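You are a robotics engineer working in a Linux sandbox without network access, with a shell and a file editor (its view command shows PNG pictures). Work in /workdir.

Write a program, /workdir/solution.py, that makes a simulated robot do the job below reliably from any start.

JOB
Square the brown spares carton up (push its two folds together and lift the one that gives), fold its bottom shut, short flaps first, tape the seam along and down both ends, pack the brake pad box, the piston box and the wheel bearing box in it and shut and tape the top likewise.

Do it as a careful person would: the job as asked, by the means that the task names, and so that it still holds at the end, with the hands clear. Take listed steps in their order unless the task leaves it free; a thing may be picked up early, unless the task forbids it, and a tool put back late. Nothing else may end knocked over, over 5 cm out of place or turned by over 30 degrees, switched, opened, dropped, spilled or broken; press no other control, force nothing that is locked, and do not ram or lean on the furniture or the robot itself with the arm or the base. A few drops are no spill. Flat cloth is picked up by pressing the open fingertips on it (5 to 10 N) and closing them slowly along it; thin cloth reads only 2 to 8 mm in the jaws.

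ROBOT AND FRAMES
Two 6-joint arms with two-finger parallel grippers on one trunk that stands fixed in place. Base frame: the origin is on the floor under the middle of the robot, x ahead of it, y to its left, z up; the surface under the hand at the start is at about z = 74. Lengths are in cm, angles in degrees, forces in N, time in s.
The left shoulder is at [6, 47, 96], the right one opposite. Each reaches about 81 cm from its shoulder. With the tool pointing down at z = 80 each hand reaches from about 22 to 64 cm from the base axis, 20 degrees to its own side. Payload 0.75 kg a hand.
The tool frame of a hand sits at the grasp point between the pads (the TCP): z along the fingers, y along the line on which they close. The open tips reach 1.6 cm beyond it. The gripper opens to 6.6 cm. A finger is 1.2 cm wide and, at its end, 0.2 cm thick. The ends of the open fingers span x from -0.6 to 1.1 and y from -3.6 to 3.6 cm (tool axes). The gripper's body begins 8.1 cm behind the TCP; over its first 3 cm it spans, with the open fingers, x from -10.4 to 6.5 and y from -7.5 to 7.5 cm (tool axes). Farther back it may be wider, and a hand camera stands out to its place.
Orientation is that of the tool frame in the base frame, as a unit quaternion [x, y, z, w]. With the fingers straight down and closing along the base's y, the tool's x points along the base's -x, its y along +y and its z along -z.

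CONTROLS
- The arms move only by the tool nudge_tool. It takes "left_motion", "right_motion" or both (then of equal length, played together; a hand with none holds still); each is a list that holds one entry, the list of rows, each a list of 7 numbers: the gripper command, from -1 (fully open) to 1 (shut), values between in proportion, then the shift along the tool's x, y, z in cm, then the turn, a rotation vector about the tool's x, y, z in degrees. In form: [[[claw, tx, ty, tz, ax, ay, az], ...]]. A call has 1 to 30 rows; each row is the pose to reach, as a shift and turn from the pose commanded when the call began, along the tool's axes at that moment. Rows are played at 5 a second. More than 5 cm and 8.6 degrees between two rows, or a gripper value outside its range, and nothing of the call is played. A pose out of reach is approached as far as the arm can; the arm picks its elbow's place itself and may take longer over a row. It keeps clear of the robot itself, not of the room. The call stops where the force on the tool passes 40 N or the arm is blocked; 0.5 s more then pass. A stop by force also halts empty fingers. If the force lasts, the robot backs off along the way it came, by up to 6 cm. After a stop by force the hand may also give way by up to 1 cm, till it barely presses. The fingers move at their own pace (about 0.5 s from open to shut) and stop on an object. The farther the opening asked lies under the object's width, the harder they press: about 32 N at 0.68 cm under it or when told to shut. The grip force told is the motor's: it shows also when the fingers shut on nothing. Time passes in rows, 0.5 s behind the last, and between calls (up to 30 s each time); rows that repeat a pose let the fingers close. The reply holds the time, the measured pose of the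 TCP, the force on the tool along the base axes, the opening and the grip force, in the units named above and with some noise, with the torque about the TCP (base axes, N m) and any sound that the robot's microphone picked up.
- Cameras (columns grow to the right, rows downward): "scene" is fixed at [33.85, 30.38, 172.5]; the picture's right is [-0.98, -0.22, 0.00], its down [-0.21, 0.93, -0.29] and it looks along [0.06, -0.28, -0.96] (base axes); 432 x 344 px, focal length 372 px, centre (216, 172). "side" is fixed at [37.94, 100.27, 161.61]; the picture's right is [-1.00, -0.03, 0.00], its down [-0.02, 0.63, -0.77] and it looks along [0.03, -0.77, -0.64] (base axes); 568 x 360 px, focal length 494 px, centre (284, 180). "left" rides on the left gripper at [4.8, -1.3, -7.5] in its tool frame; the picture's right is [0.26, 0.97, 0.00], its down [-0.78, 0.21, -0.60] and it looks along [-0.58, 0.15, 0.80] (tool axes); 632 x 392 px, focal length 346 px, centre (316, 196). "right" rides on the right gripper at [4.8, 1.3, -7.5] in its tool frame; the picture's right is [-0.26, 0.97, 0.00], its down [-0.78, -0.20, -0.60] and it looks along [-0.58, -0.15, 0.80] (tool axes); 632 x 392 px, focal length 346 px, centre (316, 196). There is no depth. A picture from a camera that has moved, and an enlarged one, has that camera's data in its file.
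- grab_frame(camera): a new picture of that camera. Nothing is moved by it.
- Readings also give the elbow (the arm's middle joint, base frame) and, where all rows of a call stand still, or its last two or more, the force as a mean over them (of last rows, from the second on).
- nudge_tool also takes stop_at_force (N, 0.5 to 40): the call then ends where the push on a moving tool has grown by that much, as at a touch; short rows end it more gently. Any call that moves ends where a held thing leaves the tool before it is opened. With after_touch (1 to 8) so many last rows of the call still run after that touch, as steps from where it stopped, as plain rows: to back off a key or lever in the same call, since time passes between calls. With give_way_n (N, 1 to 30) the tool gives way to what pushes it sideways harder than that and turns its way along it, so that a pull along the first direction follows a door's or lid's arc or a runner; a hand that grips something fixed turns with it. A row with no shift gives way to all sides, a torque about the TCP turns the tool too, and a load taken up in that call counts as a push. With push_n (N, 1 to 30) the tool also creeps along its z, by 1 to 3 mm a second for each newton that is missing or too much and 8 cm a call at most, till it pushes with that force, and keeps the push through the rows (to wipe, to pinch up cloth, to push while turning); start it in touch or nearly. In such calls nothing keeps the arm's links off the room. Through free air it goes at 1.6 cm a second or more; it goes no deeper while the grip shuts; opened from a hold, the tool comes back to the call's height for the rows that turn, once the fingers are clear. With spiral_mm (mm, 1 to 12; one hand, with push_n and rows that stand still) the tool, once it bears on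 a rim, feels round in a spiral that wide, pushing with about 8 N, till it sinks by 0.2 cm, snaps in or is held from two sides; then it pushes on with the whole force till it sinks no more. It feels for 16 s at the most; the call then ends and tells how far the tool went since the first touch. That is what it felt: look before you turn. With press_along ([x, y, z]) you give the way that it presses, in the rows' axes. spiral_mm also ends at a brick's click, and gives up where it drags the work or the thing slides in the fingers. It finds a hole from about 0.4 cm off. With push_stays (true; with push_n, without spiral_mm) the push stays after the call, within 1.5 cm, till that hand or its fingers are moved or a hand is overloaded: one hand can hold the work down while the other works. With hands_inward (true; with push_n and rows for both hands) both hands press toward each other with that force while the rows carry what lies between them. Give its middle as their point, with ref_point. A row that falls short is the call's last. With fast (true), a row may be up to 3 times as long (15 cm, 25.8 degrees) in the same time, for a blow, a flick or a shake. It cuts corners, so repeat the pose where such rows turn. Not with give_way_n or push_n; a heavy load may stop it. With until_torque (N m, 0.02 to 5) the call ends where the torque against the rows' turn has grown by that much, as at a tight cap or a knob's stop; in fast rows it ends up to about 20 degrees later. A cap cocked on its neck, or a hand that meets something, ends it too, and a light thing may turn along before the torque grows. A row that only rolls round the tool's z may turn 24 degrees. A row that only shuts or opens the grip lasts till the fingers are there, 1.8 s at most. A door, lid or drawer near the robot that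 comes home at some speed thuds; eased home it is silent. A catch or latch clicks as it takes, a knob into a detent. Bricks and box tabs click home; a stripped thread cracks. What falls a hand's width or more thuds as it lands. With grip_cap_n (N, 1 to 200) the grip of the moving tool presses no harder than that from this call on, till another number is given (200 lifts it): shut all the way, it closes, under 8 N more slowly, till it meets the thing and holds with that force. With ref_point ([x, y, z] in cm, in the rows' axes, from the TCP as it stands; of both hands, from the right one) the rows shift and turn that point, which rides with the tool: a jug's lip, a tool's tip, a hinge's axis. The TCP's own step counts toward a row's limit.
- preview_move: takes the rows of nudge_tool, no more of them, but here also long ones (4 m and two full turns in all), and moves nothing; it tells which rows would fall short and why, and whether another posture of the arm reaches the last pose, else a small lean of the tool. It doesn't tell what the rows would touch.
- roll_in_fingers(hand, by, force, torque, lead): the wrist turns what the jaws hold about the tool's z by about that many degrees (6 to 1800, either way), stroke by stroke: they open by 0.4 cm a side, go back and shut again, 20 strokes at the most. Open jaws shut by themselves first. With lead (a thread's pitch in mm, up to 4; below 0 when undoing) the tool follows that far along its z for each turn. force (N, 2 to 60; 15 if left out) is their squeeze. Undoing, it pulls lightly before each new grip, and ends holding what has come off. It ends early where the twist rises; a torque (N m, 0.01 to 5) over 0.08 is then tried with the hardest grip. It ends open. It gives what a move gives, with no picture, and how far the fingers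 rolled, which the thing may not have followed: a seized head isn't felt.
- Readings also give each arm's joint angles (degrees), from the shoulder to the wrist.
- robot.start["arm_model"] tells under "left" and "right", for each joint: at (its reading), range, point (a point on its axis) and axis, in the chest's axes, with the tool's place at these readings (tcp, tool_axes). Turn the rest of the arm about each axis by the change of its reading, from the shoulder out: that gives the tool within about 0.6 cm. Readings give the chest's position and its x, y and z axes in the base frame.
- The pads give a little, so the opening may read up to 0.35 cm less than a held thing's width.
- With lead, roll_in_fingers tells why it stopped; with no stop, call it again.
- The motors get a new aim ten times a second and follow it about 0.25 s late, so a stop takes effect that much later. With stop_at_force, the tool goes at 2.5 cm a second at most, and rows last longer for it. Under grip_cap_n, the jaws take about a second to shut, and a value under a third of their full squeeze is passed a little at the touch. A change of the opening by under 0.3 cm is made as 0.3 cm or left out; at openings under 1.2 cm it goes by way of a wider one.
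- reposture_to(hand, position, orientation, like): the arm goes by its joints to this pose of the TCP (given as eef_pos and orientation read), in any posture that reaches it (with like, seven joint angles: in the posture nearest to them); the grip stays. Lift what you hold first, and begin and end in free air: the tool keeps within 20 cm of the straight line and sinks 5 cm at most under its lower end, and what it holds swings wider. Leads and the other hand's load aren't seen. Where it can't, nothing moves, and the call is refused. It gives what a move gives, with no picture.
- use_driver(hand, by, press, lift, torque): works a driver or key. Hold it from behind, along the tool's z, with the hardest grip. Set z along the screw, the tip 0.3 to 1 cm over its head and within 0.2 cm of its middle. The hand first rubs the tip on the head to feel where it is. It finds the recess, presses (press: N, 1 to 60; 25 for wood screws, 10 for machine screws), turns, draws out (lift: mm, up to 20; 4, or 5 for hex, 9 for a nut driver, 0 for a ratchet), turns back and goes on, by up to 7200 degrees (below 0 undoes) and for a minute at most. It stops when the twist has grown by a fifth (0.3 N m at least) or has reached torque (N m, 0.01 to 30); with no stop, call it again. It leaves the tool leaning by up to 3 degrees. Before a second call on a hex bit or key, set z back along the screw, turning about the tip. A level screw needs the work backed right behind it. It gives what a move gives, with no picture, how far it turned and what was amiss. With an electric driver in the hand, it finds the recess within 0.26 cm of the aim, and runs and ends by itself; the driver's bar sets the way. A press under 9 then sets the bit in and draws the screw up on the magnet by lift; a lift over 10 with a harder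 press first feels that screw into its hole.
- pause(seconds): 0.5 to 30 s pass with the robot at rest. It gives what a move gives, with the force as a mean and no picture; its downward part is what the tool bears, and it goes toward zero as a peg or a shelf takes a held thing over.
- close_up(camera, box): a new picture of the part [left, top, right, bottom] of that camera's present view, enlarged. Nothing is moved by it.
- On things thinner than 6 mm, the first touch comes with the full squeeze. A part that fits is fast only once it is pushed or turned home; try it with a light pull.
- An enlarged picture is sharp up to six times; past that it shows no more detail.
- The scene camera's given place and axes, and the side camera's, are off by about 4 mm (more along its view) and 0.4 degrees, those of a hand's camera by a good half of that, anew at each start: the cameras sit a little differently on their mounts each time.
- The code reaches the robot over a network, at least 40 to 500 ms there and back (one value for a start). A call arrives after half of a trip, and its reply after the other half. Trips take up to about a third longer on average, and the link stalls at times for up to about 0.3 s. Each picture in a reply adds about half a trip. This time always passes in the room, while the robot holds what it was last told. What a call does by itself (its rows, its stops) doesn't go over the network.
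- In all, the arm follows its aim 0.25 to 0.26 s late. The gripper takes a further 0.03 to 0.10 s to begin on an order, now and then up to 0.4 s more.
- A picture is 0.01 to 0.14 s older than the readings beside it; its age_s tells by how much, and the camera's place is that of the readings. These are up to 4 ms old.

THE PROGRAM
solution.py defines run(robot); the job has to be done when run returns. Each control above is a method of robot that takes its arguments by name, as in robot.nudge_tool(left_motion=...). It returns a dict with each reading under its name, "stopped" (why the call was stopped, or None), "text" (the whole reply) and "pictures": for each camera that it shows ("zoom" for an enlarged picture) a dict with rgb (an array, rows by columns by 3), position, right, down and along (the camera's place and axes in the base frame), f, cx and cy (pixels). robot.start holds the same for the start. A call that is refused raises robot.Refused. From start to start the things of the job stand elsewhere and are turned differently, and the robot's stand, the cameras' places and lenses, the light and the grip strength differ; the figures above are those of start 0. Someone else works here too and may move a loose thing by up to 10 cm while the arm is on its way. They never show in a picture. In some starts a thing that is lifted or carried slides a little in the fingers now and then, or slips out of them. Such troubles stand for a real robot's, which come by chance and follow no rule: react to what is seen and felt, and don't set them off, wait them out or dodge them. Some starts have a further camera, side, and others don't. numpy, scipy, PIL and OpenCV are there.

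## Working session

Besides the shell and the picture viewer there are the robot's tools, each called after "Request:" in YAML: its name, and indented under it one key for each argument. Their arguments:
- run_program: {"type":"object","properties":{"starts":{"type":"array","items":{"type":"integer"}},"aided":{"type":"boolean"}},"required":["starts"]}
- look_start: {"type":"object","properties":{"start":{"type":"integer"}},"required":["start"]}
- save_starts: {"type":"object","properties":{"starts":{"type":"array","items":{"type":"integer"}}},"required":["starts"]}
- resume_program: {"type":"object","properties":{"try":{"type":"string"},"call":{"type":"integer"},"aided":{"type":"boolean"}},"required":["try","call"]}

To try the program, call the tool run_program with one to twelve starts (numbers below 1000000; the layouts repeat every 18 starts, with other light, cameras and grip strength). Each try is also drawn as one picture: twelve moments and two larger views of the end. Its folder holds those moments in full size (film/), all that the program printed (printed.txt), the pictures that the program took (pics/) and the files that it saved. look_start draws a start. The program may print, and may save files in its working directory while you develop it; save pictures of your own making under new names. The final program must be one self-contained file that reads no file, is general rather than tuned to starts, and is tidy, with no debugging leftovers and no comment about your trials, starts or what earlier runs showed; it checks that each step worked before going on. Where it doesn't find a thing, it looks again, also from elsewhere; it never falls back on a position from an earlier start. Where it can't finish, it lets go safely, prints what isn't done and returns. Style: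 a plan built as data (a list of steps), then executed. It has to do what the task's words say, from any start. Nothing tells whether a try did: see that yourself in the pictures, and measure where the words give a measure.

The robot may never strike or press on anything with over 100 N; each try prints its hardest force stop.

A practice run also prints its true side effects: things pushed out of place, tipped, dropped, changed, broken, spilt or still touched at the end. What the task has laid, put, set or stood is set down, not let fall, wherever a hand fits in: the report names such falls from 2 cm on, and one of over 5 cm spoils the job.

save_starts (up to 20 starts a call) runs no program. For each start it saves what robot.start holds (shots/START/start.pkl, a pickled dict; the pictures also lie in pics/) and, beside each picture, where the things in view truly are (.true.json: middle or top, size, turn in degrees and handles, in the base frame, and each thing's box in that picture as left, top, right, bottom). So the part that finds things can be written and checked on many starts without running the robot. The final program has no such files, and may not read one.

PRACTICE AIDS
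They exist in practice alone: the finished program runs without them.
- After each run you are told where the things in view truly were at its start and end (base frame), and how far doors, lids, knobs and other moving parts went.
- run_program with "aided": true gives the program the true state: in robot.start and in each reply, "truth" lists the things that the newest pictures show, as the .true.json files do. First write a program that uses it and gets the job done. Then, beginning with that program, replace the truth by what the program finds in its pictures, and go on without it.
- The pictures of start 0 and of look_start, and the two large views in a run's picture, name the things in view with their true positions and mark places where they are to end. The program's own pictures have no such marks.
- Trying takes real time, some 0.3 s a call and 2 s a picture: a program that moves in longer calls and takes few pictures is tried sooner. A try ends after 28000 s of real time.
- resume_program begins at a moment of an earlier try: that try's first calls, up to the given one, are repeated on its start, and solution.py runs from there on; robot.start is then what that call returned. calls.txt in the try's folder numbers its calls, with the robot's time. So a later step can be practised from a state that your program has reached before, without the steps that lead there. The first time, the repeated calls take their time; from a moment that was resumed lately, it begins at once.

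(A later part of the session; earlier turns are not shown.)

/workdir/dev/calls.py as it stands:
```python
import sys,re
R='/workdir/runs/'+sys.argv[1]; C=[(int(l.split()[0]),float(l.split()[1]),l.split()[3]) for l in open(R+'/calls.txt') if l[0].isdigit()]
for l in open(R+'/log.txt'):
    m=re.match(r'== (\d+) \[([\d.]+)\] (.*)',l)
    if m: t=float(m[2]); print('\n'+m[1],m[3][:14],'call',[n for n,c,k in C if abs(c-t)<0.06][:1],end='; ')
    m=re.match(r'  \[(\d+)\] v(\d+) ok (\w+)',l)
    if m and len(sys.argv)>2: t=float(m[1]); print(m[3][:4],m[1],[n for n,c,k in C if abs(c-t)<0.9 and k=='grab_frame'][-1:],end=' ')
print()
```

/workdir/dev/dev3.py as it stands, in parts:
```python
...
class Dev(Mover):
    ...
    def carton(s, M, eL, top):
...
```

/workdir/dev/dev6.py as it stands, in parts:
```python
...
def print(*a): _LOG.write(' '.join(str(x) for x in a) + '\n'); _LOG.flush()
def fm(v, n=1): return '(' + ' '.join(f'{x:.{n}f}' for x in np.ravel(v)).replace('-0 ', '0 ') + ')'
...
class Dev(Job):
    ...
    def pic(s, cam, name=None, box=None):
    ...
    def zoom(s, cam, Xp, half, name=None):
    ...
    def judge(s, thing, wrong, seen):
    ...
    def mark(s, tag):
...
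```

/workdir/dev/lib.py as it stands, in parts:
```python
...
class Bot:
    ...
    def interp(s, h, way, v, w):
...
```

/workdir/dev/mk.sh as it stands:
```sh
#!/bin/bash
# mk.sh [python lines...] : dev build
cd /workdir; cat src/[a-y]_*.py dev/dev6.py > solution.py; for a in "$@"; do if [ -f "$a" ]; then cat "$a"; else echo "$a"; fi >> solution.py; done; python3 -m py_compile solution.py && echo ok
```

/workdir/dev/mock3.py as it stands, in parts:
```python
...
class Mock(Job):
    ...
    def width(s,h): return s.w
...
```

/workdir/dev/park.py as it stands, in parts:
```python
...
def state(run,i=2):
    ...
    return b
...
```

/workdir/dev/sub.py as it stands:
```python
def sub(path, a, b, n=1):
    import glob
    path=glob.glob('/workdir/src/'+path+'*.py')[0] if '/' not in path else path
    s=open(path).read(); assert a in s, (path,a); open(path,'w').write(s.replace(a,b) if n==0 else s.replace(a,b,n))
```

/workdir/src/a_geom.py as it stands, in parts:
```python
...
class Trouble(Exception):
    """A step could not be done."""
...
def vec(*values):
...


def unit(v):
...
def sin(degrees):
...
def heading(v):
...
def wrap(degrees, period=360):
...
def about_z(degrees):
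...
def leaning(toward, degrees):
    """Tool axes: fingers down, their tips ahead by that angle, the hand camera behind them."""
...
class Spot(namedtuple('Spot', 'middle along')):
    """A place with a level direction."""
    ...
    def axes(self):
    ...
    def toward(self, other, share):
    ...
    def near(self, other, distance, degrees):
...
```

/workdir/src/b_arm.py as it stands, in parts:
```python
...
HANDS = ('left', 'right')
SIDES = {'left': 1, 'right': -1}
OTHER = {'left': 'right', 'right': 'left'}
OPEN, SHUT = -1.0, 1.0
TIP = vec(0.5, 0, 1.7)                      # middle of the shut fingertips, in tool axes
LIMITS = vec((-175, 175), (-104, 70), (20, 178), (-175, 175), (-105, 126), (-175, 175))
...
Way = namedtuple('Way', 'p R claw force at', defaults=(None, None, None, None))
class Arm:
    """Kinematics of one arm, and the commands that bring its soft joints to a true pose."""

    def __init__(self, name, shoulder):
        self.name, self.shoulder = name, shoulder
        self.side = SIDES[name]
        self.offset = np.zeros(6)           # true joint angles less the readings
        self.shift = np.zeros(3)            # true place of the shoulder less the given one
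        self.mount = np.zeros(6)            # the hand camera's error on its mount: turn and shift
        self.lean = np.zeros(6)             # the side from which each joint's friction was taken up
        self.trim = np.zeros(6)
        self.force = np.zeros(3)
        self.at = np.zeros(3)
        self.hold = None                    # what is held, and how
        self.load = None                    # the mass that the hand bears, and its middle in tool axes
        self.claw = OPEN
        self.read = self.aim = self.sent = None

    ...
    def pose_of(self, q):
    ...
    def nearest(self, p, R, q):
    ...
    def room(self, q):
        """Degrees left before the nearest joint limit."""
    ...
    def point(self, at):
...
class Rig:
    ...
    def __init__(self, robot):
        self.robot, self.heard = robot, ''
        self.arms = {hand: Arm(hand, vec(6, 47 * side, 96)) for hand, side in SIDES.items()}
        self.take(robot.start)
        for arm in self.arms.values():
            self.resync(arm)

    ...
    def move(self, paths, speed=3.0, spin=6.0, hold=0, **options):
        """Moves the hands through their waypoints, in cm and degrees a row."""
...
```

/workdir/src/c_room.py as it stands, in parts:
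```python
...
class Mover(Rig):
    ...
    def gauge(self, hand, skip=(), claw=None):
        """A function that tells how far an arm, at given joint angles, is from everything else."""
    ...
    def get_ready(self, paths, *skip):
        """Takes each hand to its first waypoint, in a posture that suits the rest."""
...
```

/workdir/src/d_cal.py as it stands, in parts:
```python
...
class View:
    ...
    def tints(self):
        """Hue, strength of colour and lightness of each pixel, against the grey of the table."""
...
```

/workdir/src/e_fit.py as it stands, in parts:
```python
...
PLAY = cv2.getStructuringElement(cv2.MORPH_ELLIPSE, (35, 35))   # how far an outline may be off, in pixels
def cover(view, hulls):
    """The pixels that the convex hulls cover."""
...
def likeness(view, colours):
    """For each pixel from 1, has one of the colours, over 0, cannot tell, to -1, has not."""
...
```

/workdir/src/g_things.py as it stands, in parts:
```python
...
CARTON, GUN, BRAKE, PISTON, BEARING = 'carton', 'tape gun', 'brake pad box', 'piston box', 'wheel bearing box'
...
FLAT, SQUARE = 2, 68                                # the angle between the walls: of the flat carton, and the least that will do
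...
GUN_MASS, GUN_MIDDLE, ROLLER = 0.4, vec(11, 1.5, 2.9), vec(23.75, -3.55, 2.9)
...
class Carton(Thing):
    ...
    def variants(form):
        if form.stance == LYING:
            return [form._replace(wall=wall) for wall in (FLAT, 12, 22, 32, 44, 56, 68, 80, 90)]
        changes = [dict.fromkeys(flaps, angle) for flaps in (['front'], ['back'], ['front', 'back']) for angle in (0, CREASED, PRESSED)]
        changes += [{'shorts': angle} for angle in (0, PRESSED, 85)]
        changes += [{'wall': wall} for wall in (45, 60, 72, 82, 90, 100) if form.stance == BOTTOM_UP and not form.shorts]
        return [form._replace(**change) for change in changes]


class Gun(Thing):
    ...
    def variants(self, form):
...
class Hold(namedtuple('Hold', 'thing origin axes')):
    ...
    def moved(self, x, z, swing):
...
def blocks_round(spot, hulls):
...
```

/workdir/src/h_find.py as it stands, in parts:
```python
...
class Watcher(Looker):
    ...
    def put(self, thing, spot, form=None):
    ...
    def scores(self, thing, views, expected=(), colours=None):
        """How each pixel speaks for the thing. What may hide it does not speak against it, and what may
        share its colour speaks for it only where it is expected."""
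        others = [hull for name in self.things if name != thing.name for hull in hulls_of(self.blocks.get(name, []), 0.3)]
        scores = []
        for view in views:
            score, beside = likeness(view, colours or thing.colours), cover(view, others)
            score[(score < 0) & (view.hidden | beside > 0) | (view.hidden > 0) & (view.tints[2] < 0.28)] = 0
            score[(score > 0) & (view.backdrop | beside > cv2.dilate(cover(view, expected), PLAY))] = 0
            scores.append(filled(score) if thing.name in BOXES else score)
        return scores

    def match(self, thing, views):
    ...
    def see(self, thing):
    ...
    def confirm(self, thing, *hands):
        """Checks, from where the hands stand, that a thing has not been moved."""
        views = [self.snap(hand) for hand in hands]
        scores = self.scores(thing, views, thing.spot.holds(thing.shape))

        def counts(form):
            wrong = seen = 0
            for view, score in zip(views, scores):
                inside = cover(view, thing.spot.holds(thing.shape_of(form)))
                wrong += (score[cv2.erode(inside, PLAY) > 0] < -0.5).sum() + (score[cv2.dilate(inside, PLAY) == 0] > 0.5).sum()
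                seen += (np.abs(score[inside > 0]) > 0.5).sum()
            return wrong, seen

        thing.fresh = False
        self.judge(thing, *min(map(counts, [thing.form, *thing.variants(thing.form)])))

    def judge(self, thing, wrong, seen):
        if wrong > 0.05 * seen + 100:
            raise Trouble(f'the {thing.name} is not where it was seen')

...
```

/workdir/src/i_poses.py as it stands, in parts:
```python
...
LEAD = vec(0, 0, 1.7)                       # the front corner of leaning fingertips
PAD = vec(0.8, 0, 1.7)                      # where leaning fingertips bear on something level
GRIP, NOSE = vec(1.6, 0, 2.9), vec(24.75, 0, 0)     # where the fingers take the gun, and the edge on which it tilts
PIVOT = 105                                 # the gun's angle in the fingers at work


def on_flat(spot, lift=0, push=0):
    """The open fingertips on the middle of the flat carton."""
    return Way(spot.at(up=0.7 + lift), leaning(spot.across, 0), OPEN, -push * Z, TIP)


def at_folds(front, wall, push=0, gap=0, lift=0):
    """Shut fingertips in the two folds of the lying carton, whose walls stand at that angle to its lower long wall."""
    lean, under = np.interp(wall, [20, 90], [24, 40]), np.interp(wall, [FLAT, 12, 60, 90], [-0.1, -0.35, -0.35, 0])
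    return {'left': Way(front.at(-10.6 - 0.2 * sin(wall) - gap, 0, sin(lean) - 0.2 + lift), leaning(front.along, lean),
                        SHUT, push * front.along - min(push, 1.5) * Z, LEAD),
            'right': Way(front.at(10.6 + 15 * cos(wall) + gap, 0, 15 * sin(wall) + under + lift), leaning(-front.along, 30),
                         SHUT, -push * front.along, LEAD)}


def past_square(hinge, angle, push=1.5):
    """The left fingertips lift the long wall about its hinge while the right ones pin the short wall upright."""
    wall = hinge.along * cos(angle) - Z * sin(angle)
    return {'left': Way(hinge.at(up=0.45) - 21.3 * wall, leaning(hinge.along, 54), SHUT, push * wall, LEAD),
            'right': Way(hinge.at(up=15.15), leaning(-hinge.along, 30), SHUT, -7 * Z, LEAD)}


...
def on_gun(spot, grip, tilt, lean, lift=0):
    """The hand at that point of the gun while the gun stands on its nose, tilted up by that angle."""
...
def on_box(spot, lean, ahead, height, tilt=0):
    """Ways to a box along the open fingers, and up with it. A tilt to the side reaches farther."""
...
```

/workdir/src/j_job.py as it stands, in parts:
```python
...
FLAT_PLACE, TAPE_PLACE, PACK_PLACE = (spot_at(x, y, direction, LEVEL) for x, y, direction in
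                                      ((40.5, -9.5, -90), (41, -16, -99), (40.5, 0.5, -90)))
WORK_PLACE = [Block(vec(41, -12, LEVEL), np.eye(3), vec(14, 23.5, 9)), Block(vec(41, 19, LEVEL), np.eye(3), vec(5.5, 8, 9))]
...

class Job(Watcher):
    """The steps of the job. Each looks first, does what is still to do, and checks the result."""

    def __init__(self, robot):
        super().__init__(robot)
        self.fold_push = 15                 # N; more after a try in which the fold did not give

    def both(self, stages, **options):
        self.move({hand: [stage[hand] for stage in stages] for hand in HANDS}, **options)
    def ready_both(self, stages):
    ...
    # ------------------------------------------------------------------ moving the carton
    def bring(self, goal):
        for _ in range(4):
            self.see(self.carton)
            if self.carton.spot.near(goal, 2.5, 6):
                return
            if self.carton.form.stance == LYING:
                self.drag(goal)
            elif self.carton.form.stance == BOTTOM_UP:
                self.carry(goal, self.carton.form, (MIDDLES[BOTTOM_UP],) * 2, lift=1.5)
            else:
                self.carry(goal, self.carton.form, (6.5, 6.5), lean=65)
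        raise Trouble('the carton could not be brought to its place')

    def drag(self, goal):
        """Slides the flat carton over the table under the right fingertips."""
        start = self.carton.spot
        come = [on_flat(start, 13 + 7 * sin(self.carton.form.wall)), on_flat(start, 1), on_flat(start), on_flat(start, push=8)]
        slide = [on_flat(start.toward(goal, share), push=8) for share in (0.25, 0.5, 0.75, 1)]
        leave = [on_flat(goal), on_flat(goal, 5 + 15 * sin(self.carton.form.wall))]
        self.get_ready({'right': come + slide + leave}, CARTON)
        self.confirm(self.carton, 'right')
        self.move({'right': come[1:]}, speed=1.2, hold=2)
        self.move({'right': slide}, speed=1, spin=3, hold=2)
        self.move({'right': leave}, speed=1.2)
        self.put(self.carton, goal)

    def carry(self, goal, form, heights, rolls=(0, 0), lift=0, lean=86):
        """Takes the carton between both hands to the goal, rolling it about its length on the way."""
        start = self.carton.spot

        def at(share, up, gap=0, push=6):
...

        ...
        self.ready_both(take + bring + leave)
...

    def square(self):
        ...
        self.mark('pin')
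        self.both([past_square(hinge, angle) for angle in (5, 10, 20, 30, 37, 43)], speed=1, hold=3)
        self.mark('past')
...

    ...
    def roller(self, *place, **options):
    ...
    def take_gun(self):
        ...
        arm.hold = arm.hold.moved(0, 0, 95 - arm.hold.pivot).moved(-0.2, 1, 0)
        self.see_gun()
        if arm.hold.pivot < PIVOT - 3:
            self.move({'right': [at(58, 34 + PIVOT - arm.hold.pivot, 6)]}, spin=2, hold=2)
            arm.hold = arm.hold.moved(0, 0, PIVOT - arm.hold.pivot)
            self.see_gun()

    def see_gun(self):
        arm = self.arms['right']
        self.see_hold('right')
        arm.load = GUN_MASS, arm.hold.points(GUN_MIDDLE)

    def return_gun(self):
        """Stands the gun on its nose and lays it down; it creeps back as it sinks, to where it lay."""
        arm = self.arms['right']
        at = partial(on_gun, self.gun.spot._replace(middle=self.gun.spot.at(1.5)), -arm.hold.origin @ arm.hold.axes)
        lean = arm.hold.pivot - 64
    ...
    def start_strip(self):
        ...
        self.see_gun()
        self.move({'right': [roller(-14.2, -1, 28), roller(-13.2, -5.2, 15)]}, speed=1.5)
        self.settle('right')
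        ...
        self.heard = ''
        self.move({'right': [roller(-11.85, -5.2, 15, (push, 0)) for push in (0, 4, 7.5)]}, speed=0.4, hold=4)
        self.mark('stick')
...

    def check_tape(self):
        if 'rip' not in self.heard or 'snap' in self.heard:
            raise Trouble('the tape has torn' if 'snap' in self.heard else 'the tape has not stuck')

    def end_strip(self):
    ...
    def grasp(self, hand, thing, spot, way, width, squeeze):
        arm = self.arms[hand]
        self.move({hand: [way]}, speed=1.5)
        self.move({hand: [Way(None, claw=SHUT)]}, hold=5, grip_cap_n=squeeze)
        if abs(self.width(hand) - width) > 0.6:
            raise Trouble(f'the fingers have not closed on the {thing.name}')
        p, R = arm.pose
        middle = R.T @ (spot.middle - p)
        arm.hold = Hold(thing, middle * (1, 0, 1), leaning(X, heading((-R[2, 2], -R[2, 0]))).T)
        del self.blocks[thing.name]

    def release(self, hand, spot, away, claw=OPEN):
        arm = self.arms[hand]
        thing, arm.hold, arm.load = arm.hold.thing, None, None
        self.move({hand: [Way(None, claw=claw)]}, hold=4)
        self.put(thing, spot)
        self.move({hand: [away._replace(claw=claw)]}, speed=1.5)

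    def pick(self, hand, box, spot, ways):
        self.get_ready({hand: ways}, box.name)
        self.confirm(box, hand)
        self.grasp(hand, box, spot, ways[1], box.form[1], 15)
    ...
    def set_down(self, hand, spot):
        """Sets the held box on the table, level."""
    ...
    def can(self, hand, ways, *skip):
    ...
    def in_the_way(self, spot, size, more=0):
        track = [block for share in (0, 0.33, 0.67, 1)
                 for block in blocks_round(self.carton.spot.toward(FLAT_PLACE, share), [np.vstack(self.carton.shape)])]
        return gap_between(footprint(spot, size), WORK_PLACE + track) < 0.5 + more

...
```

```bash
cd /workdir && python3 - <<'E'
import sys; sys.path.insert(0,'dev')
from sub import sub
sub('g_','(FLAT, 12, 22, 32, 44, 56, 68, 80, 90)','(FLAT, 7, 13, 22, 32, 44, 56, 68, 80, 90)')
sub('h_','''        scores = []
        for view in views:
            score, beside = likeness(view, colours or thing.colours), cover(view, others)
            score[(score < 0) & (view.hidden | beside > 0) | (view.hidden > 0) & (view.tints[2] < 0.28)] = 0
            score[(score > 0) & (view.backdrop | beside > cv2.dilate(cover(view, expected), PLAY))] = 0
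''','''        scores = []
        for view in views:
            depth = ((np.vstack(expected) - view.place) @ view.axes[:, 2]).mean() if expected else np.inf
            before = cover(view, [hull for hull in others if ((hull - view.place) @ view.axes[:, 2]).min() < depth])
            score = likeness(view, colours or thing.colours)
            score[(score < 0) & (view.hidden | before > 0) | (view.hidden > 0) & (view.tints[2] < 0.28)] = 0
            score[(score > 0) & (view.backdrop | cover(view, others) > cv2.dilate(cover(view, expected), PLAY))] = 0
''')
sub('h_','''        self.judge(thing, *min(map(counts, [thing.form, *thing.variants(thing.form)])))''',
'''        self.judge(thing, *min(map(counts, [thing.form] + thing.variants(thing.form) * (thing is self.carton))))''')
sub('h_','0.05 * seen + 100','0.08 * seen + 100')
sub('i_','PIVOT = 105 ','PIVOT = 108 ')
sub('i_','''def on_flat(spot, lift=0, push=0):
    """The open fingertips on the middle of the flat carton."""
    return Way(spot.at(up=0.7 + lift), leaning(spot.across, 0), OPEN, -push * Z, TIP)
''','''def on_top(hand, point, lift=0, force=None, lean=45):
    """The shut fingertips, leaning away from their shoulder, on something level."""
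    return Way(point + lift * Z, leaning((point - SHOULDERS[hand]) * (1, 1, 0), lean), SHUT, force, PAD)
''')
sub('b_',"OPEN, SHUT = -1.0, 1.0\n","SHOULDERS = {hand: vec(6, 47 * side, 96) for hand, side in SIDES.items()}\nOPEN, SHUT = -1.0, 1.0\n")
sub('b_','''    def __init__(self, name, shoulder):
        self.name, self.shoulder = name, shoulder
        self.side = SIDES[name]
''','''    def __init__(self, name):
        self.name, self.shoulder, self.side = name, SHOULDERS[name], SIDES[name]
''')
sub('b_',"{hand: Arm(hand, vec(6, 47 * side, 96)) for hand, side in SIDES.items()}","{hand: Arm(hand) for hand in HANDS}")
sub('i_','def past_square(hinge, angle, push=1.5):','def past_square(hinge, angle, push=3.5):')
sub('i_','SHUT, -7 * Z, LEAD)}','SHUT, -9 * Z, LEAD)}')
sub('j_','(41, -16, -99)','(39.7, -15.8, -100)')
sub('j_','''    def bring(self, goal):
        for _ in range(4):
            self.see(self.carton)
            if self.carton.spot.near(goal, 2.5, 6):
                return
''','''    def bring(self, goal):
        for play in (1.3, 1.6, 2, 2.5):
            self.see(self.carton)
            if self.carton.spot.near(goal, play, 3 * play):
                return
''')
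sub('j_','''        """Slides the flat carton over the table under the right fingertips."""
        start = self.carton.spot
        come = [on_flat(start, 13 + 7 * sin(self.carton.form.wall)), on_flat(start, 1), on_flat(start), on_flat(start, push=8)]
        slide = [on_flat(start.toward(goal, share), push=8) for share in (0.25, 0.5, 0.75, 1)]
        leave = [on_flat(goal), on_flat(goal, 5 + 15 * sin(self.carton.form.wall))]
        self.get_ready({'right': come + slide + leave}, CARTON)
        self.confirm(self.carton, 'right')
        self.move({'right': come[1:]}, speed=1.2, hold=2)
        self.move({'right': slide}, speed=1, spin=3, hold=2)
        self.move({'right': leave}, speed=1.2)
        self.put(self.carton, goal)
''','''        """Slides the lying carton over the table, pressed flat under the fingertips of both hands."""
        start, high = self.carton.spot, 15 * sin(self.carton.form.wall)

        def at(share, lifts=(0, 0), push=0, pull=0):
            points = [[spot.at(along, 0, 0.7) for spot in (start, start.toward(goal, share), goal)] for along in (-11, 9)]
            return {hand: on_top(hand, now, lift, pull * unit(last - first) - push * Z)
                    for hand, lift, (first, now, last) in zip(HANDS, lifts, points)}

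        come = [at(0, (high + 6, high + 6)), at(0, (3, 1)), at(0), at(0, push=6)]
        slide = [at(share, push=6, pull=2) for share in np.linspace(0.05, 1, 6)]
        leave = [at(1), at(1, (high + 4, high + 4))]
        self.ready_both(come + slide + leave)
        self.both(come[1:], speed=1.2, hold=2)
        self.mark('press')
        self.both(slide, speed=1, hold=2)
        self.mark('slid')
        self.both(leave, speed=1.2)
        self.put(self.carton, goal)
''')
sub('j_','''for angle in (5, 10, 20, 30, 37, 43)], speed=1, hold=3)''','''for angle in (5, 10, 20, 30, 37, 43)], speed=0.5, hold=3, stop_at_force=20)''')
sub('j_','''        self.see_gun()
        if arm.hold.pivot < PIVOT - 3:
            self.move({'right': [at(58, 34 + PIVOT - arm.hold.pivot, 6)]}, spin=2, hold=2)
            arm.hold = arm.hold.moved(0, 0, PIVOT - arm.hold.pivot)
            self.see_gun()
''','''        lean = 34
        for _ in range(4):
            self.see_gun()
            lack = PIVOT - arm.hold.pivot
            if lack < 3:
                return
            lean += min(lack, 18)
            self.move({'right': [at(58, lean, 6)]}, spin=2, hold=2)
            arm.hold = arm.hold.moved(0, 0, min(lack, 18))
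        raise Trouble('the tape gun does not hang as it should')
''')
sub('j_','''roller(-13.2, -5.2, 15)]}''','''roller(-13.2, -5.4, 15)]}''')
sub('j_','''[roller(-11.85, -5.2, 15, (push, 0)) for push in (0, 4, 7.5)]}''','''[roller(-11.85, up, 15, (push, 0)) for up, push in ((-5.4, 0), (-5.1, 4), (-4.8, 7.5))]}''')
sub('j_','''        if 'rip' not in self.heard or 'snap' in self.heard:
            raise Trouble('the tape has torn' if 'snap' in self.heard else 'the tape has not stuck')
''','''        if 'rip' not in self.heard.split('snap')[-1]:
            raise Trouble('the tape does not come off the roll')
''')
sub('j_','''            arm = self.arms[hand]
            if arm.hold and self.width(hand) < 1:
                self.put(arm.hold.thing, arm.hold.thing.spot)
                arm.hold = arm.load = None
            if arm.hold:
                self.move({hand: [Way(arm.pose_of(arm.aim)[0] + 5 * Z)]}, speed=1)
                self.return_gun() if arm.hold.thing is self.gun else self.set_down(hand, arm.hold.thing.spot)
        self.move({hand: [Way(None)] for hand in HANDS}, hold=1)
        for hand, arm in self.arms.items():
            p, R = arm.pose_of(arm.aim)
            if self.gauge(hand)(arm.aim) < 2:
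                with suppress(NoRoom):
                    self.move({hand: [Way(p - 4 * R[:, 2] + Z)]}, speed=1)
''','''            arm = self.arms[hand]
            self.move({hand: [Way(None)]}, hold=6)
            if arm.hold and self.width(hand) < 1:
                self.put(arm.hold.thing, arm.hold.thing.spot)
                arm.hold = arm.load = None
            self.back_off(hand)
            if arm.hold and arm.hold.thing is self.gun:
                self.return_gun()
            elif arm.hold:
                self.set_down(hand, arm.hold.thing.spot)

    def back_off(self, hand):
        """Takes a hand that is close to something a little way off, in the direction that frees it most."""
        arm, clearance = self.arms[hand], self.gauge(hand, ['table'])
        p, R = arm.pose_of(arm.aim)
        shifts = [3 * unit(shift) for shift in (-R[:, 2], Z, *(Z + about_z(angle) @ X * 2 for angle in range(0, 360, 45)))]
        ends = [(q, shift) for shift in shifts if (q := arm.nearest(p + shift, R, arm.aim)) is not None and arm.room(q) > 2]
        if ends and self.gauge(hand)(arm.aim) < 2:
            self.move({hand: [Way(p + max(ends, key=lambda end: min(3, clearance(end[0])))[1])]}, speed=1)
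''')
sub('j_','''        arm = self.arms['right']
        at = partial(on_gun, self.gun.spot._replace(middle=self.gun.spot.at(1.5)), -arm.hold.origin @ arm.hold.axes)
        lean = arm.hold.pivot - 64
        self.move({'right': [at(64, lean, 7), at(64, lean, 1)]}, speed=2, spin=4)
        arm.load = GUN_MASS / 2, np.zeros(3)
        self.move({'right': [at(tilt, 4 + (lean - 4) * tilt / 64, 0.2) for tilt in (55, 45, 35, 25, 15, 6, 0)]}, speed=1.5)
        self.release('right', self.gun.spot, at(0, 4, 8))
''','''        arm, spot = self.arms['right'], self.gun.spot

        def at(tilt, lift=0.2):
            grip = -arm.hold.origin @ arm.hold.axes
            return on_gun(spot._replace(middle=spot.at(1.5)), grip, tilt, 4 + (arm.hold.pivot - 68) * tilt / 64, lift)

        self.get_ready({'right': [at(64, 7), at(64, 1)]}, 'table')
        with suppress(Trouble):
            self.see_gun()
        self.move({'right': [at(64, 1)]}, speed=1.5, spin=4)
        arm.load = GUN_MASS / 2, np.zeros(3)
        self.move({'right': [at(tilt) for tilt in (55, 45, 35, 25, 15, 6, 0)]}, speed=1.5)
        self.release('right', spot, at(0, 8))
''')
E
dev/mk.sh "FROM='102_'" "UNTIL=3" "TRIES=1"; python3 dev/calls.py 102_start8 x | head -20; python3 dev/calls.py 102_start2 x | head
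```

```text
ok

0 calibrate the  call []; 
1 find the thing call [45]; cart 106 [63] tape 106 [63] brak 106 [63] pist 106 [63] whee 106 [63] 
2 square the car call [62]; pist 136 [77] whee 175 [94] brak 205 [113] cart 226 [126] cart 247 [139] cart 268 [151] cart 292 [167] cart 314 [180] cart 335 [193] cart 357 [207] cart 379 [220] cart 400 [232] cart 422 [246] cart 476 [277] 
3 stand it botto call [276]; cart 521 [294] 
4 fold its botto call [293]; 

0 calibrate the  call []; 
1 find the thing call [45]; cart 117 [62] brak 117 [62] pist 117 [62] whee 117 [62] tape 137 [77] 
2 square the car call [76]; pist 179 [93] brak 207 [108] cart 233 [121] cart 294 [150] cart 328 [164] cart 366 [179] 
```

```bash
cd /workdir && sed -n 111,114p runs/102_start8/calls.txt; sed -n 120,122p runs/102_start2/calls.txt; cat dev/calls.py
```

```text
111 203.9 s nudge_tool
112 204.7 s nudge_tool
113 204.8 s grab_frame
114 208.9 s nudge_tool
120 233.4 s nudge_tool
121 233.5 s grab_frame
122 240.7 s nudge_tool
import sys,re
R='/workdir/runs/'+sys.argv[1]; C=[(int(l.split()[0]),float(l.split()[1]),l.split()[3]) for l in open(R+'/calls.txt') if l[0].isdigit()]
for l in open(R+'/log.txt'):
    m=re.match(r'== (\d+) \[([\d.]+)\] (.*)',l)
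    if m: t=float(m[2]); print('\n'+m[1],m[3][:14],'call',[n for n,c,k in C if abs(c-t)<0.06][:1],end='; ')
    m=re.match(r'  \[(\d+)\] v(\d+) ok (\w+)',l)
    if m and len(sys.argv)>2: t=float(m[1]); print(m[3][:4],m[1],[n for n,c,k in C if abs(c-t)<0.9 and k=='grab_frame'][-1:],end=' ')
print()
```

Request:
resume_program:
  try: "102_start8"
  call: 113
  aided: true

```text
start 8: the program ran to its end; ended at 322 s after 63 calls; force stops 0; side effects: none; picture: runs/109_start8/film.png
truly, at the start (base frame, cm): brown spares carton middle [50.2, -10.9, 74.2], turned -123.0 degrees; brake pad box middle [58.5, 6.6, 75.5], turned -30.0 degrees; brown spares carton inside top [46.5, -8.5, 81.8], turned -123.0 degrees; piston box middle [35.2, 24.1, 76.6], turned 68.0 degrees; wheel bearing box middle [37.0, 9.6, 75.4], turned -108.0 degrees; brown spares carton back bottom flap middle [34.5, -18.6, 75.1], turned to 0.0 degrees (shut 90.0, open 0.0); brown spares carton back wall middle [42.0, -23.5, 75.1], turned to 178.0 degrees (shut 90.0, open 0.0); brown spares carton right bottom flap middle [33.2, -21.3, 74.4], turned to -0.0 degrees (shut 90.0, open 0.0); brown spares carton front bottom flap middle [42.8, -6.1, 74.2], turned to 0.0 degrees (shut 90.0, open 0.0); brown spares carton left bottom flap middle [44.7, -3.8, 74.8], turned to 0.0 degrees (shut 90.0, open 0.0); brown spares carton left wall middle [51.8, -8.4, 74.8], turned to 2.0 degrees (shut 90.0, open 0.0); brown spares carton back top flap middle [49.4, -28.3, 75.1], turned to 0.0 degrees (shut 90.0, open 0.0); brown spares carton front top flap middle [57.6, -15.8, 74.2], turned to 0.0 degrees (shut 90.0, open 0.0); brown spares carton left top flap middle [58.9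, -13.1, 74.8], turned to 0.0 degrees (shut 90.0, open 0.0); leaflet middle [74.7, -29.4, 87.3], turned -98.0 degrees; red tape gun middle [44.4, -53.5, 76.9], turned 0.0 degrees
truly, at the end (base frame, cm): brown spares carton middle [42.2, -4.3, 74.2], turned -74.0 degrees; brake pad box middle [62.6, 18.1, 75.5], turned -59.0 degrees; brown spares carton inside top [37.9, -5.5, 81.8], turned -74.0 degrees; piston box middle [36.2, 31.8, 76.6], turned -1.0 degrees; wheel bearing box middle [52.3, 17.9, 75.4], turned 119.0 degrees; brown spares carton back bottom flap middle [37.6, -21.1, 75.1], turned to 0.1 degrees (shut 90.0, open 0.0); brown spares carton left wall middle [41.4, -1.4, 74.8], turned to 2.0 degrees (shut 90.0, open 0.0); brown spares carton back wall middle [46.2, -18.8, 75.1], turned to 178.0 degrees (shut 90.0, open 0.0); brown spares carton left top flap middle [49.6, 0.9, 74.8], turned to 0.0 degrees (shut 90.0, open 0.0); brown spares carton left bottom flap middle [33.2, -3.7, 74.8], turned to 0.0 degrees (shut 90.0, open 0.0); brown spares carton front top flap middle [50.7, -1.9, 74.2], turned to 0.0 degrees (shut 90.0, open 0.0); brown spares carton front bottom flap middle [33.6, -6.7, 74.2], turned to 0.0 degrees (shut 90.0, open 0.0); brown spares carton back top flap middle [54.8, -16.4, 75.1], turned to 0.0 degrees (shut 90.0, open 0.0); red tape gun middle [44.4, -53.5, 76.9], turned 0.0 degrees; leaflet middle [74.7, -29.4, 87.3], turned -98.0 degrees
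truly, parts that move: brown spares carton back bottom flap turns from 90 (shut) to 0 (open) degrees: 0 at the start, 0 to 0.1 on the way, 0.1 at the end; brown spares carton back wall turns from 90 (shut) to 0 (open) degrees: 178 at the start, 178 to 178 on the way, 178 at the end; brown spares carton right bottom flap turns from 90 (shut) to 0 (open) degrees: -0 at the start, -0 to -0 on the way, 0 at the end; brown spares carton front bottom flap turns from 90 (shut) to 0 (open) degrees: 0 at the start, 0 to 0 on the way, 0 at the end; brown spares carton left bottom flap turns from 90 (shut) to 0 (open) degrees: 0 at the start, 0 to 0 on the way, 0 at the end; brown spares carton left wall turns from 90 (shut) to 0 (open) degrees: 2 at the start, 2 to 2 on the way, 2 at the end; brown spares carton back top flap turns from 90 (shut) to 0 (open) degrees: 0 at the start, 0 to 0 on the way, 0 at the end; brown spares carton front top flap turns from 90 (shut) to 0 (open) degrees: 0 at the start, 0 to 0 on the way, 0 at the end
reached step 2 of 13
```

Request:
resume_program:
  try: "102_start2"
  call: 121
  aided: true

```text
start 2: the program ran to its end; ended at 309 s after 35 calls; force stops 0; side effects: none; picture: runs/110_start2/film.png
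truly, at the start (base frame, cm): brake pad box middle [51.9, 9.3, 75.5], turned -140.0 degrees; brown spares carton inside top [28.6, -6.9, 81.8], turned -85.0 degrees; piston box middle [36.2, 22.0, 76.6], turned -92.0 degrees; wheel bearing box middle [57.3, 26.5, 75.4], turned -11.0 degrees; brown spares carton left wall middle [32.8, -3.6, 74.8], turned to 2.0 degrees (shut 90.0, open 0.0); brown spares carton back wall middle [34.4, -21.5, 75.1], turned to 178.0 degrees (shut 90.0, open 0.0); brown spares carton left bottom flap middle [24.4, -4.3, 74.8], turned to 0.0 degrees (shut 90.0, open 0.0); brown spares carton front bottom flap middle [24.2, -7.3, 74.2], turned to 0.0 degrees (shut 90.0, open 0.0); brown spares carton left top flap middle [41.3, -2.8, 74.8], turned to 0.0 degrees (shut 90.0, open 0.0); brown spares carton front top flap middle [41.9, -5.8, 74.2], turned to 0.0 degrees (shut 90.0, open 0.0); brown spares carton back bottom flap middle [25.6, -22.3, 75.1], turned to 0.0 degrees (shut 90.0, open 0.0); brown spares carton back top flap middle [43.3, -20.7, 75.1], turned to 0.0 degrees (shut 90.0, open 0.0); brown spares carton right wall middle [34.7, -24.5, 74.4], turned to 2.0 degrees (shut 90.0, open 0.0); brown spares carton right bottom flap middle [26.2, -25.2, 74.4], turned to -0.0 degrees (shut 90.0, open 0.0)
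truly, at the end (base frame, cm): brown spares carton middle [39.4, -2.0, 74.2], turned -90.0 degrees; brake pad box middle [55.9, 15.4, 75.5], turned 180.0 degrees; brown spares carton inside top [34.9, -2.0, 81.8], turned -90.0 degrees; piston box middle [29.2, 20.1, 76.6], turned 89.0 degrees; wheel bearing box middle [57.3, 26.5, 75.4], turned -11.0 degrees; brown spares carton back wall middle [39.4, -3.6, 89.5], turned to 96.3 degrees (shut 90.0, open 0.0); brown spares carton back bottom flap middle [30.5, -3.7, 89.5], turned to 0.0 degrees (shut 90.0, open 0.0); brown spares carton back top flap middle [48.3, -3.6, 89.5], turned to 0.0 degrees (shut 90.0, open 0.0); brown spares carton left bottom flap middle [30.8, 7.8, 81.8], turned to 0.0 degrees (shut 90.0, open 0.0); brown spares carton left wall middle [39.3, 7.9, 81.8], turned to 83.7 degrees (shut 90.0, open 0.0); brown spares carton right wall middle [39.4, -13.5, 81.8], turned to 83.7 degrees (shut 90.0, open 0.0); brown spares carton right bottom flap middle [30.9, -13.5, 81.8], turned to -0.0 degrees (shut 90.0, open 0.0); brown spares carton right top flap middle [47.9, -13.5, 81.8], turned to -0.0 degrees (shut 90.0, open 0.0); brown spares carton left top flap middle [47.8, 7.9, 81.8], turned to 0.0 degrees (shut 90.0, open 0.0); brown spares carton front bottom flap middle [30.5, -2.0, 74.2], turned to 0.0 degrees (shut 90.0, open 0.0); brown spares carton front top flap middle [48.2, -2.0, 74.2], turned to 0.4 degrees (shut 90.0, open 0.0)
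truly, parts that move: brown spares carton left wall turns from 90 (shut) to 0 (open) degrees: 2 at the start, 2 to 135 on the way, 83.7 at the end; brown spares carton back wall turns from 90 (shut) to 0 (open) degrees: 178 at the start, 45 to 178 on the way, 96.3 at the end; brown spares carton left bottom flap turns from 90 (shut) to 0 (open) degrees: 0 at the start, 0 to 0 on the way, 0 at the end; brown spares carton front bottom flap turns from 90 (shut) to 0 (open) degrees: 0 at the start, 0 to 0 on the way, 0 at the end; brown spares carton left top flap turns from 90 (shut) to 0 (open) degrees: 0 at the start, 0 to 0 on the way, 0 at the end; brown spares carton front top flap turns from 90 (shut) to 0 (open) degrees: 0 at the start, 0 to 0.4 on the way, 0.4 at the end; brown spares carton back bottom flap turns from 90 (shut) to 0 (open) degrees: 0 at the start, 0 to 0 on the way, 0 at the end; brown spares carton back top flap turns from 90 (shut) to 0 (open) degrees: 0 at the start, 0 to 0 on the way, 0 at the end
reached step 3 of 13
```

```bash
cd /workdir && for r in runs/109_* runs/110_*; do echo $r; cut -c1-170 $r/log.txt | sed 's/b(0 0 0 0) t(0 0 0 0)//'; done
```

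```text
runs/109_start8
resumed 204.8 204.7
== 2 [204.8] square the carton up
  [216] v30 confirm carton 1043/114377 err(-0.38 0.08 -0.14)
  [218.8] press  C(46.2 -17.1 74.7) y-123 W(2)  |l e(0.3 -0.1 0.2) F(-5 7 12) |r e(0.5 0.1 0.4) F(-4 -2 17)
  [223.3] slid  C(44.2 -12.1 74.7) y-78 W(2)  |l e(-0.4 -0.5 0.2) F(5 -8 6) |r e(0.0 0.7 0.4) F(-2 -2 14)
  [236] v32 ok carton (2 0 0 0) (43.9 -12.1 -78.0) err(-0.35 0.07 0.04) mis 0.007 firm 1575 next (7 0 0 0) -2551 W(2) 
  [248] v34 confirm carton 1441/128381 err(-0.35 0.07 0.04)
  [251.4] press  C(44.4 -12.1 74.7) y-77 W(2)  |l e(0.2 0.1 0.1) F(-6 8 16) |r e(0.1 0.5 0.4) F(-2 -1 14)
  [254.8] slid  C(44.1 -11.8 74.7) y-76 W(2)  |l e(-0.1 -0.2 0.2) F(4 -8 5) |r e(-0.3 0.5 0.4) F(4 2 8)
  [268] v36 ok carton (2 0 0 0) (43.8 -11.7 -76.5) err(-0.32 0.13 -0.47) mis 0.008 firm 1371 next (7 0 0 0) -2343 W(2) 
  [280] v38 confirm carton 1458/126291 err(-0.32 0.13 -0.47)
  [283.5] press  C(44.2 -11.9 74.7) y-76 W(2)  |l e(0.4 0.1 0.2) F(-4 7 14) |r e(0.4 0.1 0.4) F(-1 -1 14)
  [286.8] slid  C(44.1 -11.6 74.7) y-75 W(2)  |l e(-0.1 -0.2 0.2) F(4 -9 6) |r e(-0.3 0.6 0.4) F(3 2 10)
  [300] v40 ok carton (2 0 0 0) (43.7 -11.4 -75.0) err(-0.37 0.26 -0.02) mis 0.008 firm 1502 next (7 0 0 0) -2220 W(2) 
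  [310] v42 confirm carton 1485/128338 err(-0.37 0.26 -0.02)
  [313.2] press  C(44.2 -11.6 74.7) y-75 W(2)  |l e(0.2 0.1 0.2) F(-5 6 13) |r e(0.5 0.2 0.4) F(-2 -1 14)
  [316.5] slid  C(44.2 -11.5 74.7) y-74 W(2)  |l e(-0.2 -0.3 0.2) F(3 -8 6) |r e(0.0 0.5 0.4) F(6 3 8)
Trouble at "square the carton up": the carton could not be brought to its place
GAVE UP
real 121 clock 322.3
runs/110_start2
resumed 233.5 233.4
== 2 [233.5] square the carton up
  [252] v35 confirm carton 1017/92427 err(0.67 0.43 0.22)
  [258.4] push  C(39.5 -9.6 74.7) y-90 W(2)  |l e(0.2 0.0 0.2) F(-4 21 2) |r e(0.1 -0.2 -0.0) F(-4 -19 2)
  [261.1] give  C(39.5 -9.6 75.3) y-90 W(7)  |l e(0.2 -0.0 0.2) F(-3 20 2) |r e(0.1 -0.2 0.1) F(2 -17 -4)
  [264.4] mid  C(39.5 -8.7 78.2) y-90 W(30)  |l e(0.2 -0.1 0.2) F(5 4 -3) |r e(0.3 -0.3 0.3) F(0 -9 0)
  [270.1] risen  C(39.5 -2.5 82.2) y-90 W(88)  |l e(0.0 0.0 0.2) F(-1 3 5) |r e(0.3 -0.6 0.3) F(-5 -8 5)
  [272.0] pin  C(39.5 -2.0 82.2) y-90 W(92)  |l e(0.1 -0.1 0.4) F(1 4 4) |r e(0.2 -0.2 0.2) F(-3 -4 16)
  [281.7] past  C(39.5 -4.8 88.9) y-89 W(135)  |l e(-0.4 -0.2 -0.6) F(0 1 -5) |r e(0.2 -0.1 -0.0) F(-1 -3 15)
  [309] v37 ok carton (80 0 0 0) (40.1 -1.8 -90.1) err(0.66 1.03 -0.10) mis 0.075 firm 1579 next (90 0 0 0) 61 W(84) 
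real 81 clock 308.9
```

```bash
cd /workdir && python3 - <<'E'
import sys; sys.path.insert(0,'dev')
from sub import sub
s=open('src/i_poses.py').read(); a=s.index('def on_top'); b=s.index('def at_folds')
s=s[:a]+'''def on_flat(spot, lift=0, force=None):
    """The open fingertips, upright so that they do not slip, on the middle of the flat carton."""
    return Way(spot.at(up=0.7 + lift), leaning(spot.across, 0), OPEN, force, TIP)


'''+s[b:]
open('src/i_poses.py','w').write(s)
s=open('src/j_job.py').read(); a=s.index('        """Slides the lying carton'); b=s.index('    def carry(')
s=s[:a]+'''        """Slides the lying carton over the table, pressed flat under the right fingertips."""
        track, high = sliding_track(self.carton.spot, goal), 15 * sin(self.carton.form.wall)
        come = [on_flat(track[0], 13 + high / 2), on_flat(track[0], 1), on_flat(track[0]), on_flat(track[0], 0, -8 * Z)]
        slide = [on_flat(spot, 0, 3.5 * unit(spot.middle - last.middle) - 8 * Z) for last, spot in zip(track, track[1:])]
        leave = [on_flat(goal), on_flat(goal, 5 + high)]
        self.get_ready({'right': come + slide + leave}, CARTON)
        self.confirm(self.carton, 'right')
        self.move({'right': come[1:]}, speed=1.2, hold=2)
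        self.move({'right': slide}, speed=1, spin=3, hold=2)
        self.move({'right': leave}, speed=1.2)
        self.put(self.carton, goal)

'''+s[b:]
open('src/j_job.py','w').write(s)
sub('j_','''class Job(Watcher):''','''def sliding_track(start, goal):
    """Spots on the way of the flat carton. It turns only while it slides, so the way leads past the goal and back."""
    past = Spot(goal.at(np.interp(abs(wrap(heading(goal.along) - heading(start.along))), [0, 15], [2, 6])), goal.along)
    out, back = (np.linalg.norm(past.middle - spot.middle) + 0.1 for spot in (start, goal))
    past = Spot(past.middle, start.toward(goal, out / (out + back / 2)).along)
    return [start.toward(past, share) for share in np.linspace(0, 1, 7)] + [past.toward(goal, share) for share in (0.2, 0.6, 1)]


class Job(Watcher):''')
sub('j_','''        track = [block for share in (0, 0.33, 0.67, 1)
                 for block in blocks_round(self.carton.spot.toward(FLAT_PLACE, share), [np.vstack(self.carton.shape)])]
''','''        track = [block for place in sliding_track(self.carton.spot, FLAT_PLACE)[::2]
                 for block in blocks_round(place, [np.vstack(self.carton.shape)])]
''')
E
dev/mk.sh "FROM='102_'" "UNTIL=3" "TRIES=1"
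cat > tmp/t3.py <<'E'
__name__='x'
exec(open('/workdir/dev/park.py').read())
b=state('102_start9'); box=b.things[PISTON]
for n in (BRAKE,BEARING): del b.blocks[n]
print(b.blocks['leaflet'])
for hand in HANDS:
  for way in (1,-1):
    end=Spot(box.spot.middle,way*box.spot.along)
    for ahead in (0,-2):
      for tilt in (0,-9,9,-17,17,-25,25):
        ok=[lean for lean in (5,20,35,48,58) if b.can(hand,on_box(end,lean,ahead,4,tilt),PISTON)]
        ok2=[lean for lean in (5,20,35,48,58) if b.can(hand,on_box(end,lean,ahead,4,tilt),PISTON,'leaflet',CARTON)]
        if ok2: print(hand,round(heading(end.along)),ahead,tilt,ok,ok2)
E
python3 tmp/t3.py
```

```text
ok
[Block(middle=array([ 72.4, -27.7,  88.8]), axes=array([[ 0.1,  0.5, -0.9],
       [-1. ,  0.1, -0.1],
       [-0. ,  0.9,  0.5]]), half=array([23.1, 17.3,  0.4]))]
left -98 0 25 [20, 35, 48] [20, 35, 48]
left -98 -2 17 [35] [35]
left -98 -2 25 [20, 35, 48] [20, 35, 48]
right 82 0 -9 [48, 58] [48, 58]
right 82 0 -17 [35, 48, 58] [35, 48, 58]
right 82 0 -25 [20, 35, 48, 58] [20, 35, 48, 58]
right 82 -2 0 [48, 58] [48, 58]
right 82 -2 -9 [35, 48, 58] [35, 48, 58]
right 82 -2 -17 [20, 35, 48, 58] [20, 35, 48, 58]
right 82 -2 -25 [20, 35, 48, 58] [20, 35, 48, 58]
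```

Request:
resume_program:
  try: "102_start8"
  call: 113
  aided: true

```text
start 8: the program ran to its end; ended at 337 s after 73 calls; force stops 0; side effects: none; picture: runs/111_start8/film.png
truly, at the start (base frame, cm): brown spares carton middle [50.2, -10.9, 74.2], turned -123.0 degrees; brake pad box middle [58.5, 6.6, 75.5], turned -30.0 degrees; brown spares carton inside top [46.5, -8.5, 81.8], turned -123.0 degrees; piston box middle [35.2, 24.1, 76.6], turned 68.0 degrees; wheel bearing box middle [37.0, 9.6, 75.4], turned -108.0 degrees; brown spares carton back bottom flap middle [34.5, -18.6, 75.1], turned to 0.0 degrees (shut 90.0, open 0.0); brown spares carton back wall middle [42.0, -23.5, 75.1], turned to 178.0 degrees (shut 90.0, open 0.0); brown spares carton right bottom flap middle [33.2, -21.3, 74.4], turned to -0.0 degrees (shut 90.0, open 0.0); brown spares carton front bottom flap middle [42.8, -6.1, 74.2], turned to 0.0 degrees (shut 90.0, open 0.0); brown spares carton left bottom flap middle [44.7, -3.8, 74.8], turned to 0.0 degrees (shut 90.0, open 0.0); brown spares carton left wall middle [51.8, -8.4, 74.8], turned to 2.0 degrees (shut 90.0, open 0.0); brown spares carton back top flap middle [49.4, -28.3, 75.1], turned to 0.0 degrees (shut 90.0, open 0.0); brown spares carton front top flap middle [57.6, -15.8, 74.2], turned to 0.0 degrees (shut 90.0, open 0.0); brown spares carton left top flap middle [58.9, -13.1, 74.8], turned to 0.0 degrees (shut 90.0, open 0.0); leaflet middle [74.7, -29.4, 87.3], turned -98.0 degrees; red tape gun middle [44.4, -53.5, 76.9], turned 0.0 degrees
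truly, at the end (base frame, cm): brown spares carton middle [40.5, -2.5, 74.2], turned -89.0 degrees; brake pad box middle [62.6, 18.1, 75.5], turned -59.0 degrees; brown spares carton inside top [36.0, -2.6, 81.8], turned -89.0 degrees; piston box middle [36.2, 31.8, 76.6], turned -1.0 degrees; wheel bearing box middle [52.3, 17.9, 75.4], turned 119.0 degrees; brown spares carton back wall middle [40.5, -4.7, 89.4], turned to 98.4 degrees (shut 90.0, open 0.0); brown spares carton back bottom flap middle [31.7, -4.9, 89.4], turned to 0.0 degrees (shut 90.0, open 0.0); brown spares carton back top flap middle [49.4, -4.5, 89.4], turned to 0.0 degrees (shut 90.0, open 0.0); brown spares carton left bottom flap middle [31.8, 6.9, 81.8], turned to 0.0 degrees (shut 90.0, open 0.0); brown spares carton left wall middle [40.3, 7.1, 81.8], turned to 81.6 degrees (shut 90.0, open 0.0); brown spares carton right wall middle [40.7, -14.3, 81.8], turned to 81.6 degrees (shut 90.0, open 0.0); brown spares carton right bottom flap middle [32.2, -14.5, 81.7], turned to -0.0 degrees (shut 90.0, open 0.0); brown spares carton right top flap middle [49.2, -14.1, 81.7], turned to -0.0 degrees (shut 90.0, open 0.0); brown spares carton left top flap middle [48.8, 7.2, 81.8], turned to 0.0 degrees (shut 90.0, open 0.0); brown spares carton front bottom flap middle [31.6, -2.7, 74.2], turned to 0.0 degrees (shut 90.0, open 0.0); brown spares carton front top flap middle [49.4, -2.4, 74.2], turned to 0.0 degrees (shut 90.0, open 0.0)
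truly, parts that move: brown spares carton back bottom flap turns from 90 (shut) to 0 (open) degrees: 0 at the start, 0 to 0 on the way, 0 at the end; brown spares carton back wall turns from 90 (shut) to 0 (open) degrees: 178 at the start, 46.1 to 178 on the way, 98.4 at the end; brown spares carton right bottom flap turns from 90 (shut) to 0 (open) degrees: -0 at the start, -0 to -0 on the way, -0 at the end; brown spares carton front bottom flap turns from 90 (shut) to 0 (open) degrees: 0 at the start, 0 to 0 on the way, 0 at the end; brown spares carton left bottom flap turns from 90 (shut) to 0 (open) degrees: 0 at the start, 0 to 0 on the way, 0 at the end; brown spares carton left wall turns from 90 (shut) to 0 (open) degrees: 2 at the start, 2 to 133.9 on the way, 81.6 at the end; brown spares carton back top flap turns from 90 (shut) to 0 (open) degrees: 0 at the start, 0 to 0 on the way, 0 at the end; brown spares carton front top flap turns from 90 (shut) to 0 (open) degrees: 0 at the start, 0 to 0 on the way, 0 at the end
reached step 3 of 13
```

```bash
cd /workdir && for r in runs/111_*; do echo $r; cut -c1-170 $r/log.txt | sed 's/b(0 0 0 0) t(0 0 0 0)//'; done
```

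```text
runs/111_start8
resumed 204.8 204.7
== 2 [204.8] square the carton up
  [210] v29 confirm carton 11/95016 err(-0.38 0.08 -0.14)
  [227] v31 ok carton (2 0 0 0) (42.4 -10.6 -124.7) err(-0.30 0.19 0.27) mis 0.009 firm 2445 next (7 0 0 0) -1506 W(2) 
  [236] v32 confirm carton 0/92301 err(-0.30 0.19 0.27)
  [254] v34 ok carton (2 0 0 0) (40.3 -9.5 -83.2) err(-0.32 0.24 -0.22) mis 0.019 firm 1066 next (7 0 0 0) -866 W(2) 
  [262] v35 confirm carton 690/96529 err(-0.32 0.24 -0.22)
  [278] v37 ok carton (2 0 0 0) (40.8 -10.0 -87.5) err(-0.34 0.13 -0.54) mis 0.024 firm 1143 next (7 0 0 0) -848 W(2) 
  [289] v39 confirm carton 1475/90309 err(-0.34 0.13 -0.54)
  [294.4] push  C(41.1 -9.9 74.7) y-88 W(2)  |l e(0.4 0.2 0.1) F(-4 19 3) |r e(-0.0 0.2 -0.1) F(-2 -16 0)
  [296.9] give  C(41.1 -9.8 75.4) y-88 W(8)  |l e(0.4 0.1 0.1) F(-2 19 4) |r e(0.1 0.2 0.2) F(4 -14 -3)
  [300.0] mid  C(41.1 -9.1 78.2) y-88 W(30)  |l e(0.3 -0.0 0.1) F(6 4 -2) |r e(0.2 -0.0 0.2) F(0 -9 -1)
  [305.6] risen  C(40.6 -3.0 82.2) y-88 W(88)  |l e(0.1 -0.0 0.1) F(1 1 6) |r e(0.3 -0.4 0.2) F(-4 -6 3)
  [307.3] pin  C(40.6 -2.7 82.2) y-89 W(91)  |l e(0.1 -0.1 0.2) F(0 5 7) |r e(0.2 -0.2 0.0) F(-4 -4 15)
  [316.9] past  C(40.6 -5.3 88.8) y-88 W(134)  |l e(-0.5 -0.1 -0.9) F(-1 3 -3) |r e(0.1 -0.1 -0.2) F(-1 -2 14)
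  [337] v41 ok carton (80 0 0 0) (40.2 -3.1 -89.0) err(-0.27 0.47 -0.00) mis 0.036 firm 1610 next (90 0 0 0) -1486 W(82) 
real 157 clock 336.8
```

```bash
cd /workdir && cat > dev/x4.py <<'E'
def _drag(self, goal):
    track, high = sliding_track(self.carton.spot, goal), 0
    come = [on_flat(track[0], 13), on_flat(track[0], 1), on_flat(track[0]), on_flat(track[0], 0, -8 * Z)]
    slide = [on_flat(spot, 0, 3.5 * unit(spot.middle - last.middle) - 8 * Z) for last, spot in zip(track, track[1:])]
    self.get_ready({'right': come + slide}, CARTON)
    self.move({'right': come[1:]}, speed=1.2, hold=2)
    a = self.arms['right']
    for w, sp in zip([None] + slide, track):
        if w: self.move({'right': [w]}, speed=1, spin=3)
        self.pic('scene'); p, R = a.pose
        self.state(fm([*sp.middle[:2], heading(sp.along)]) + f' hand {heading(R[:, 1]):.1f} tilt {fm(np.degrees(R[:2, 2]))} tipz {[round(a.point(vec(.5, y, 1.7))[2], 2).item() for y in (-3.4, 3.4)]}', 'r')
    self.zoom('scene', p, 20, 'z')
    raise SystemError
Dev.drag = _drag
E
dev/mk.sh "FROM='102_'" "UNTIL=3" "TRIES=1" dev/x4.py
```

```text
ok
```

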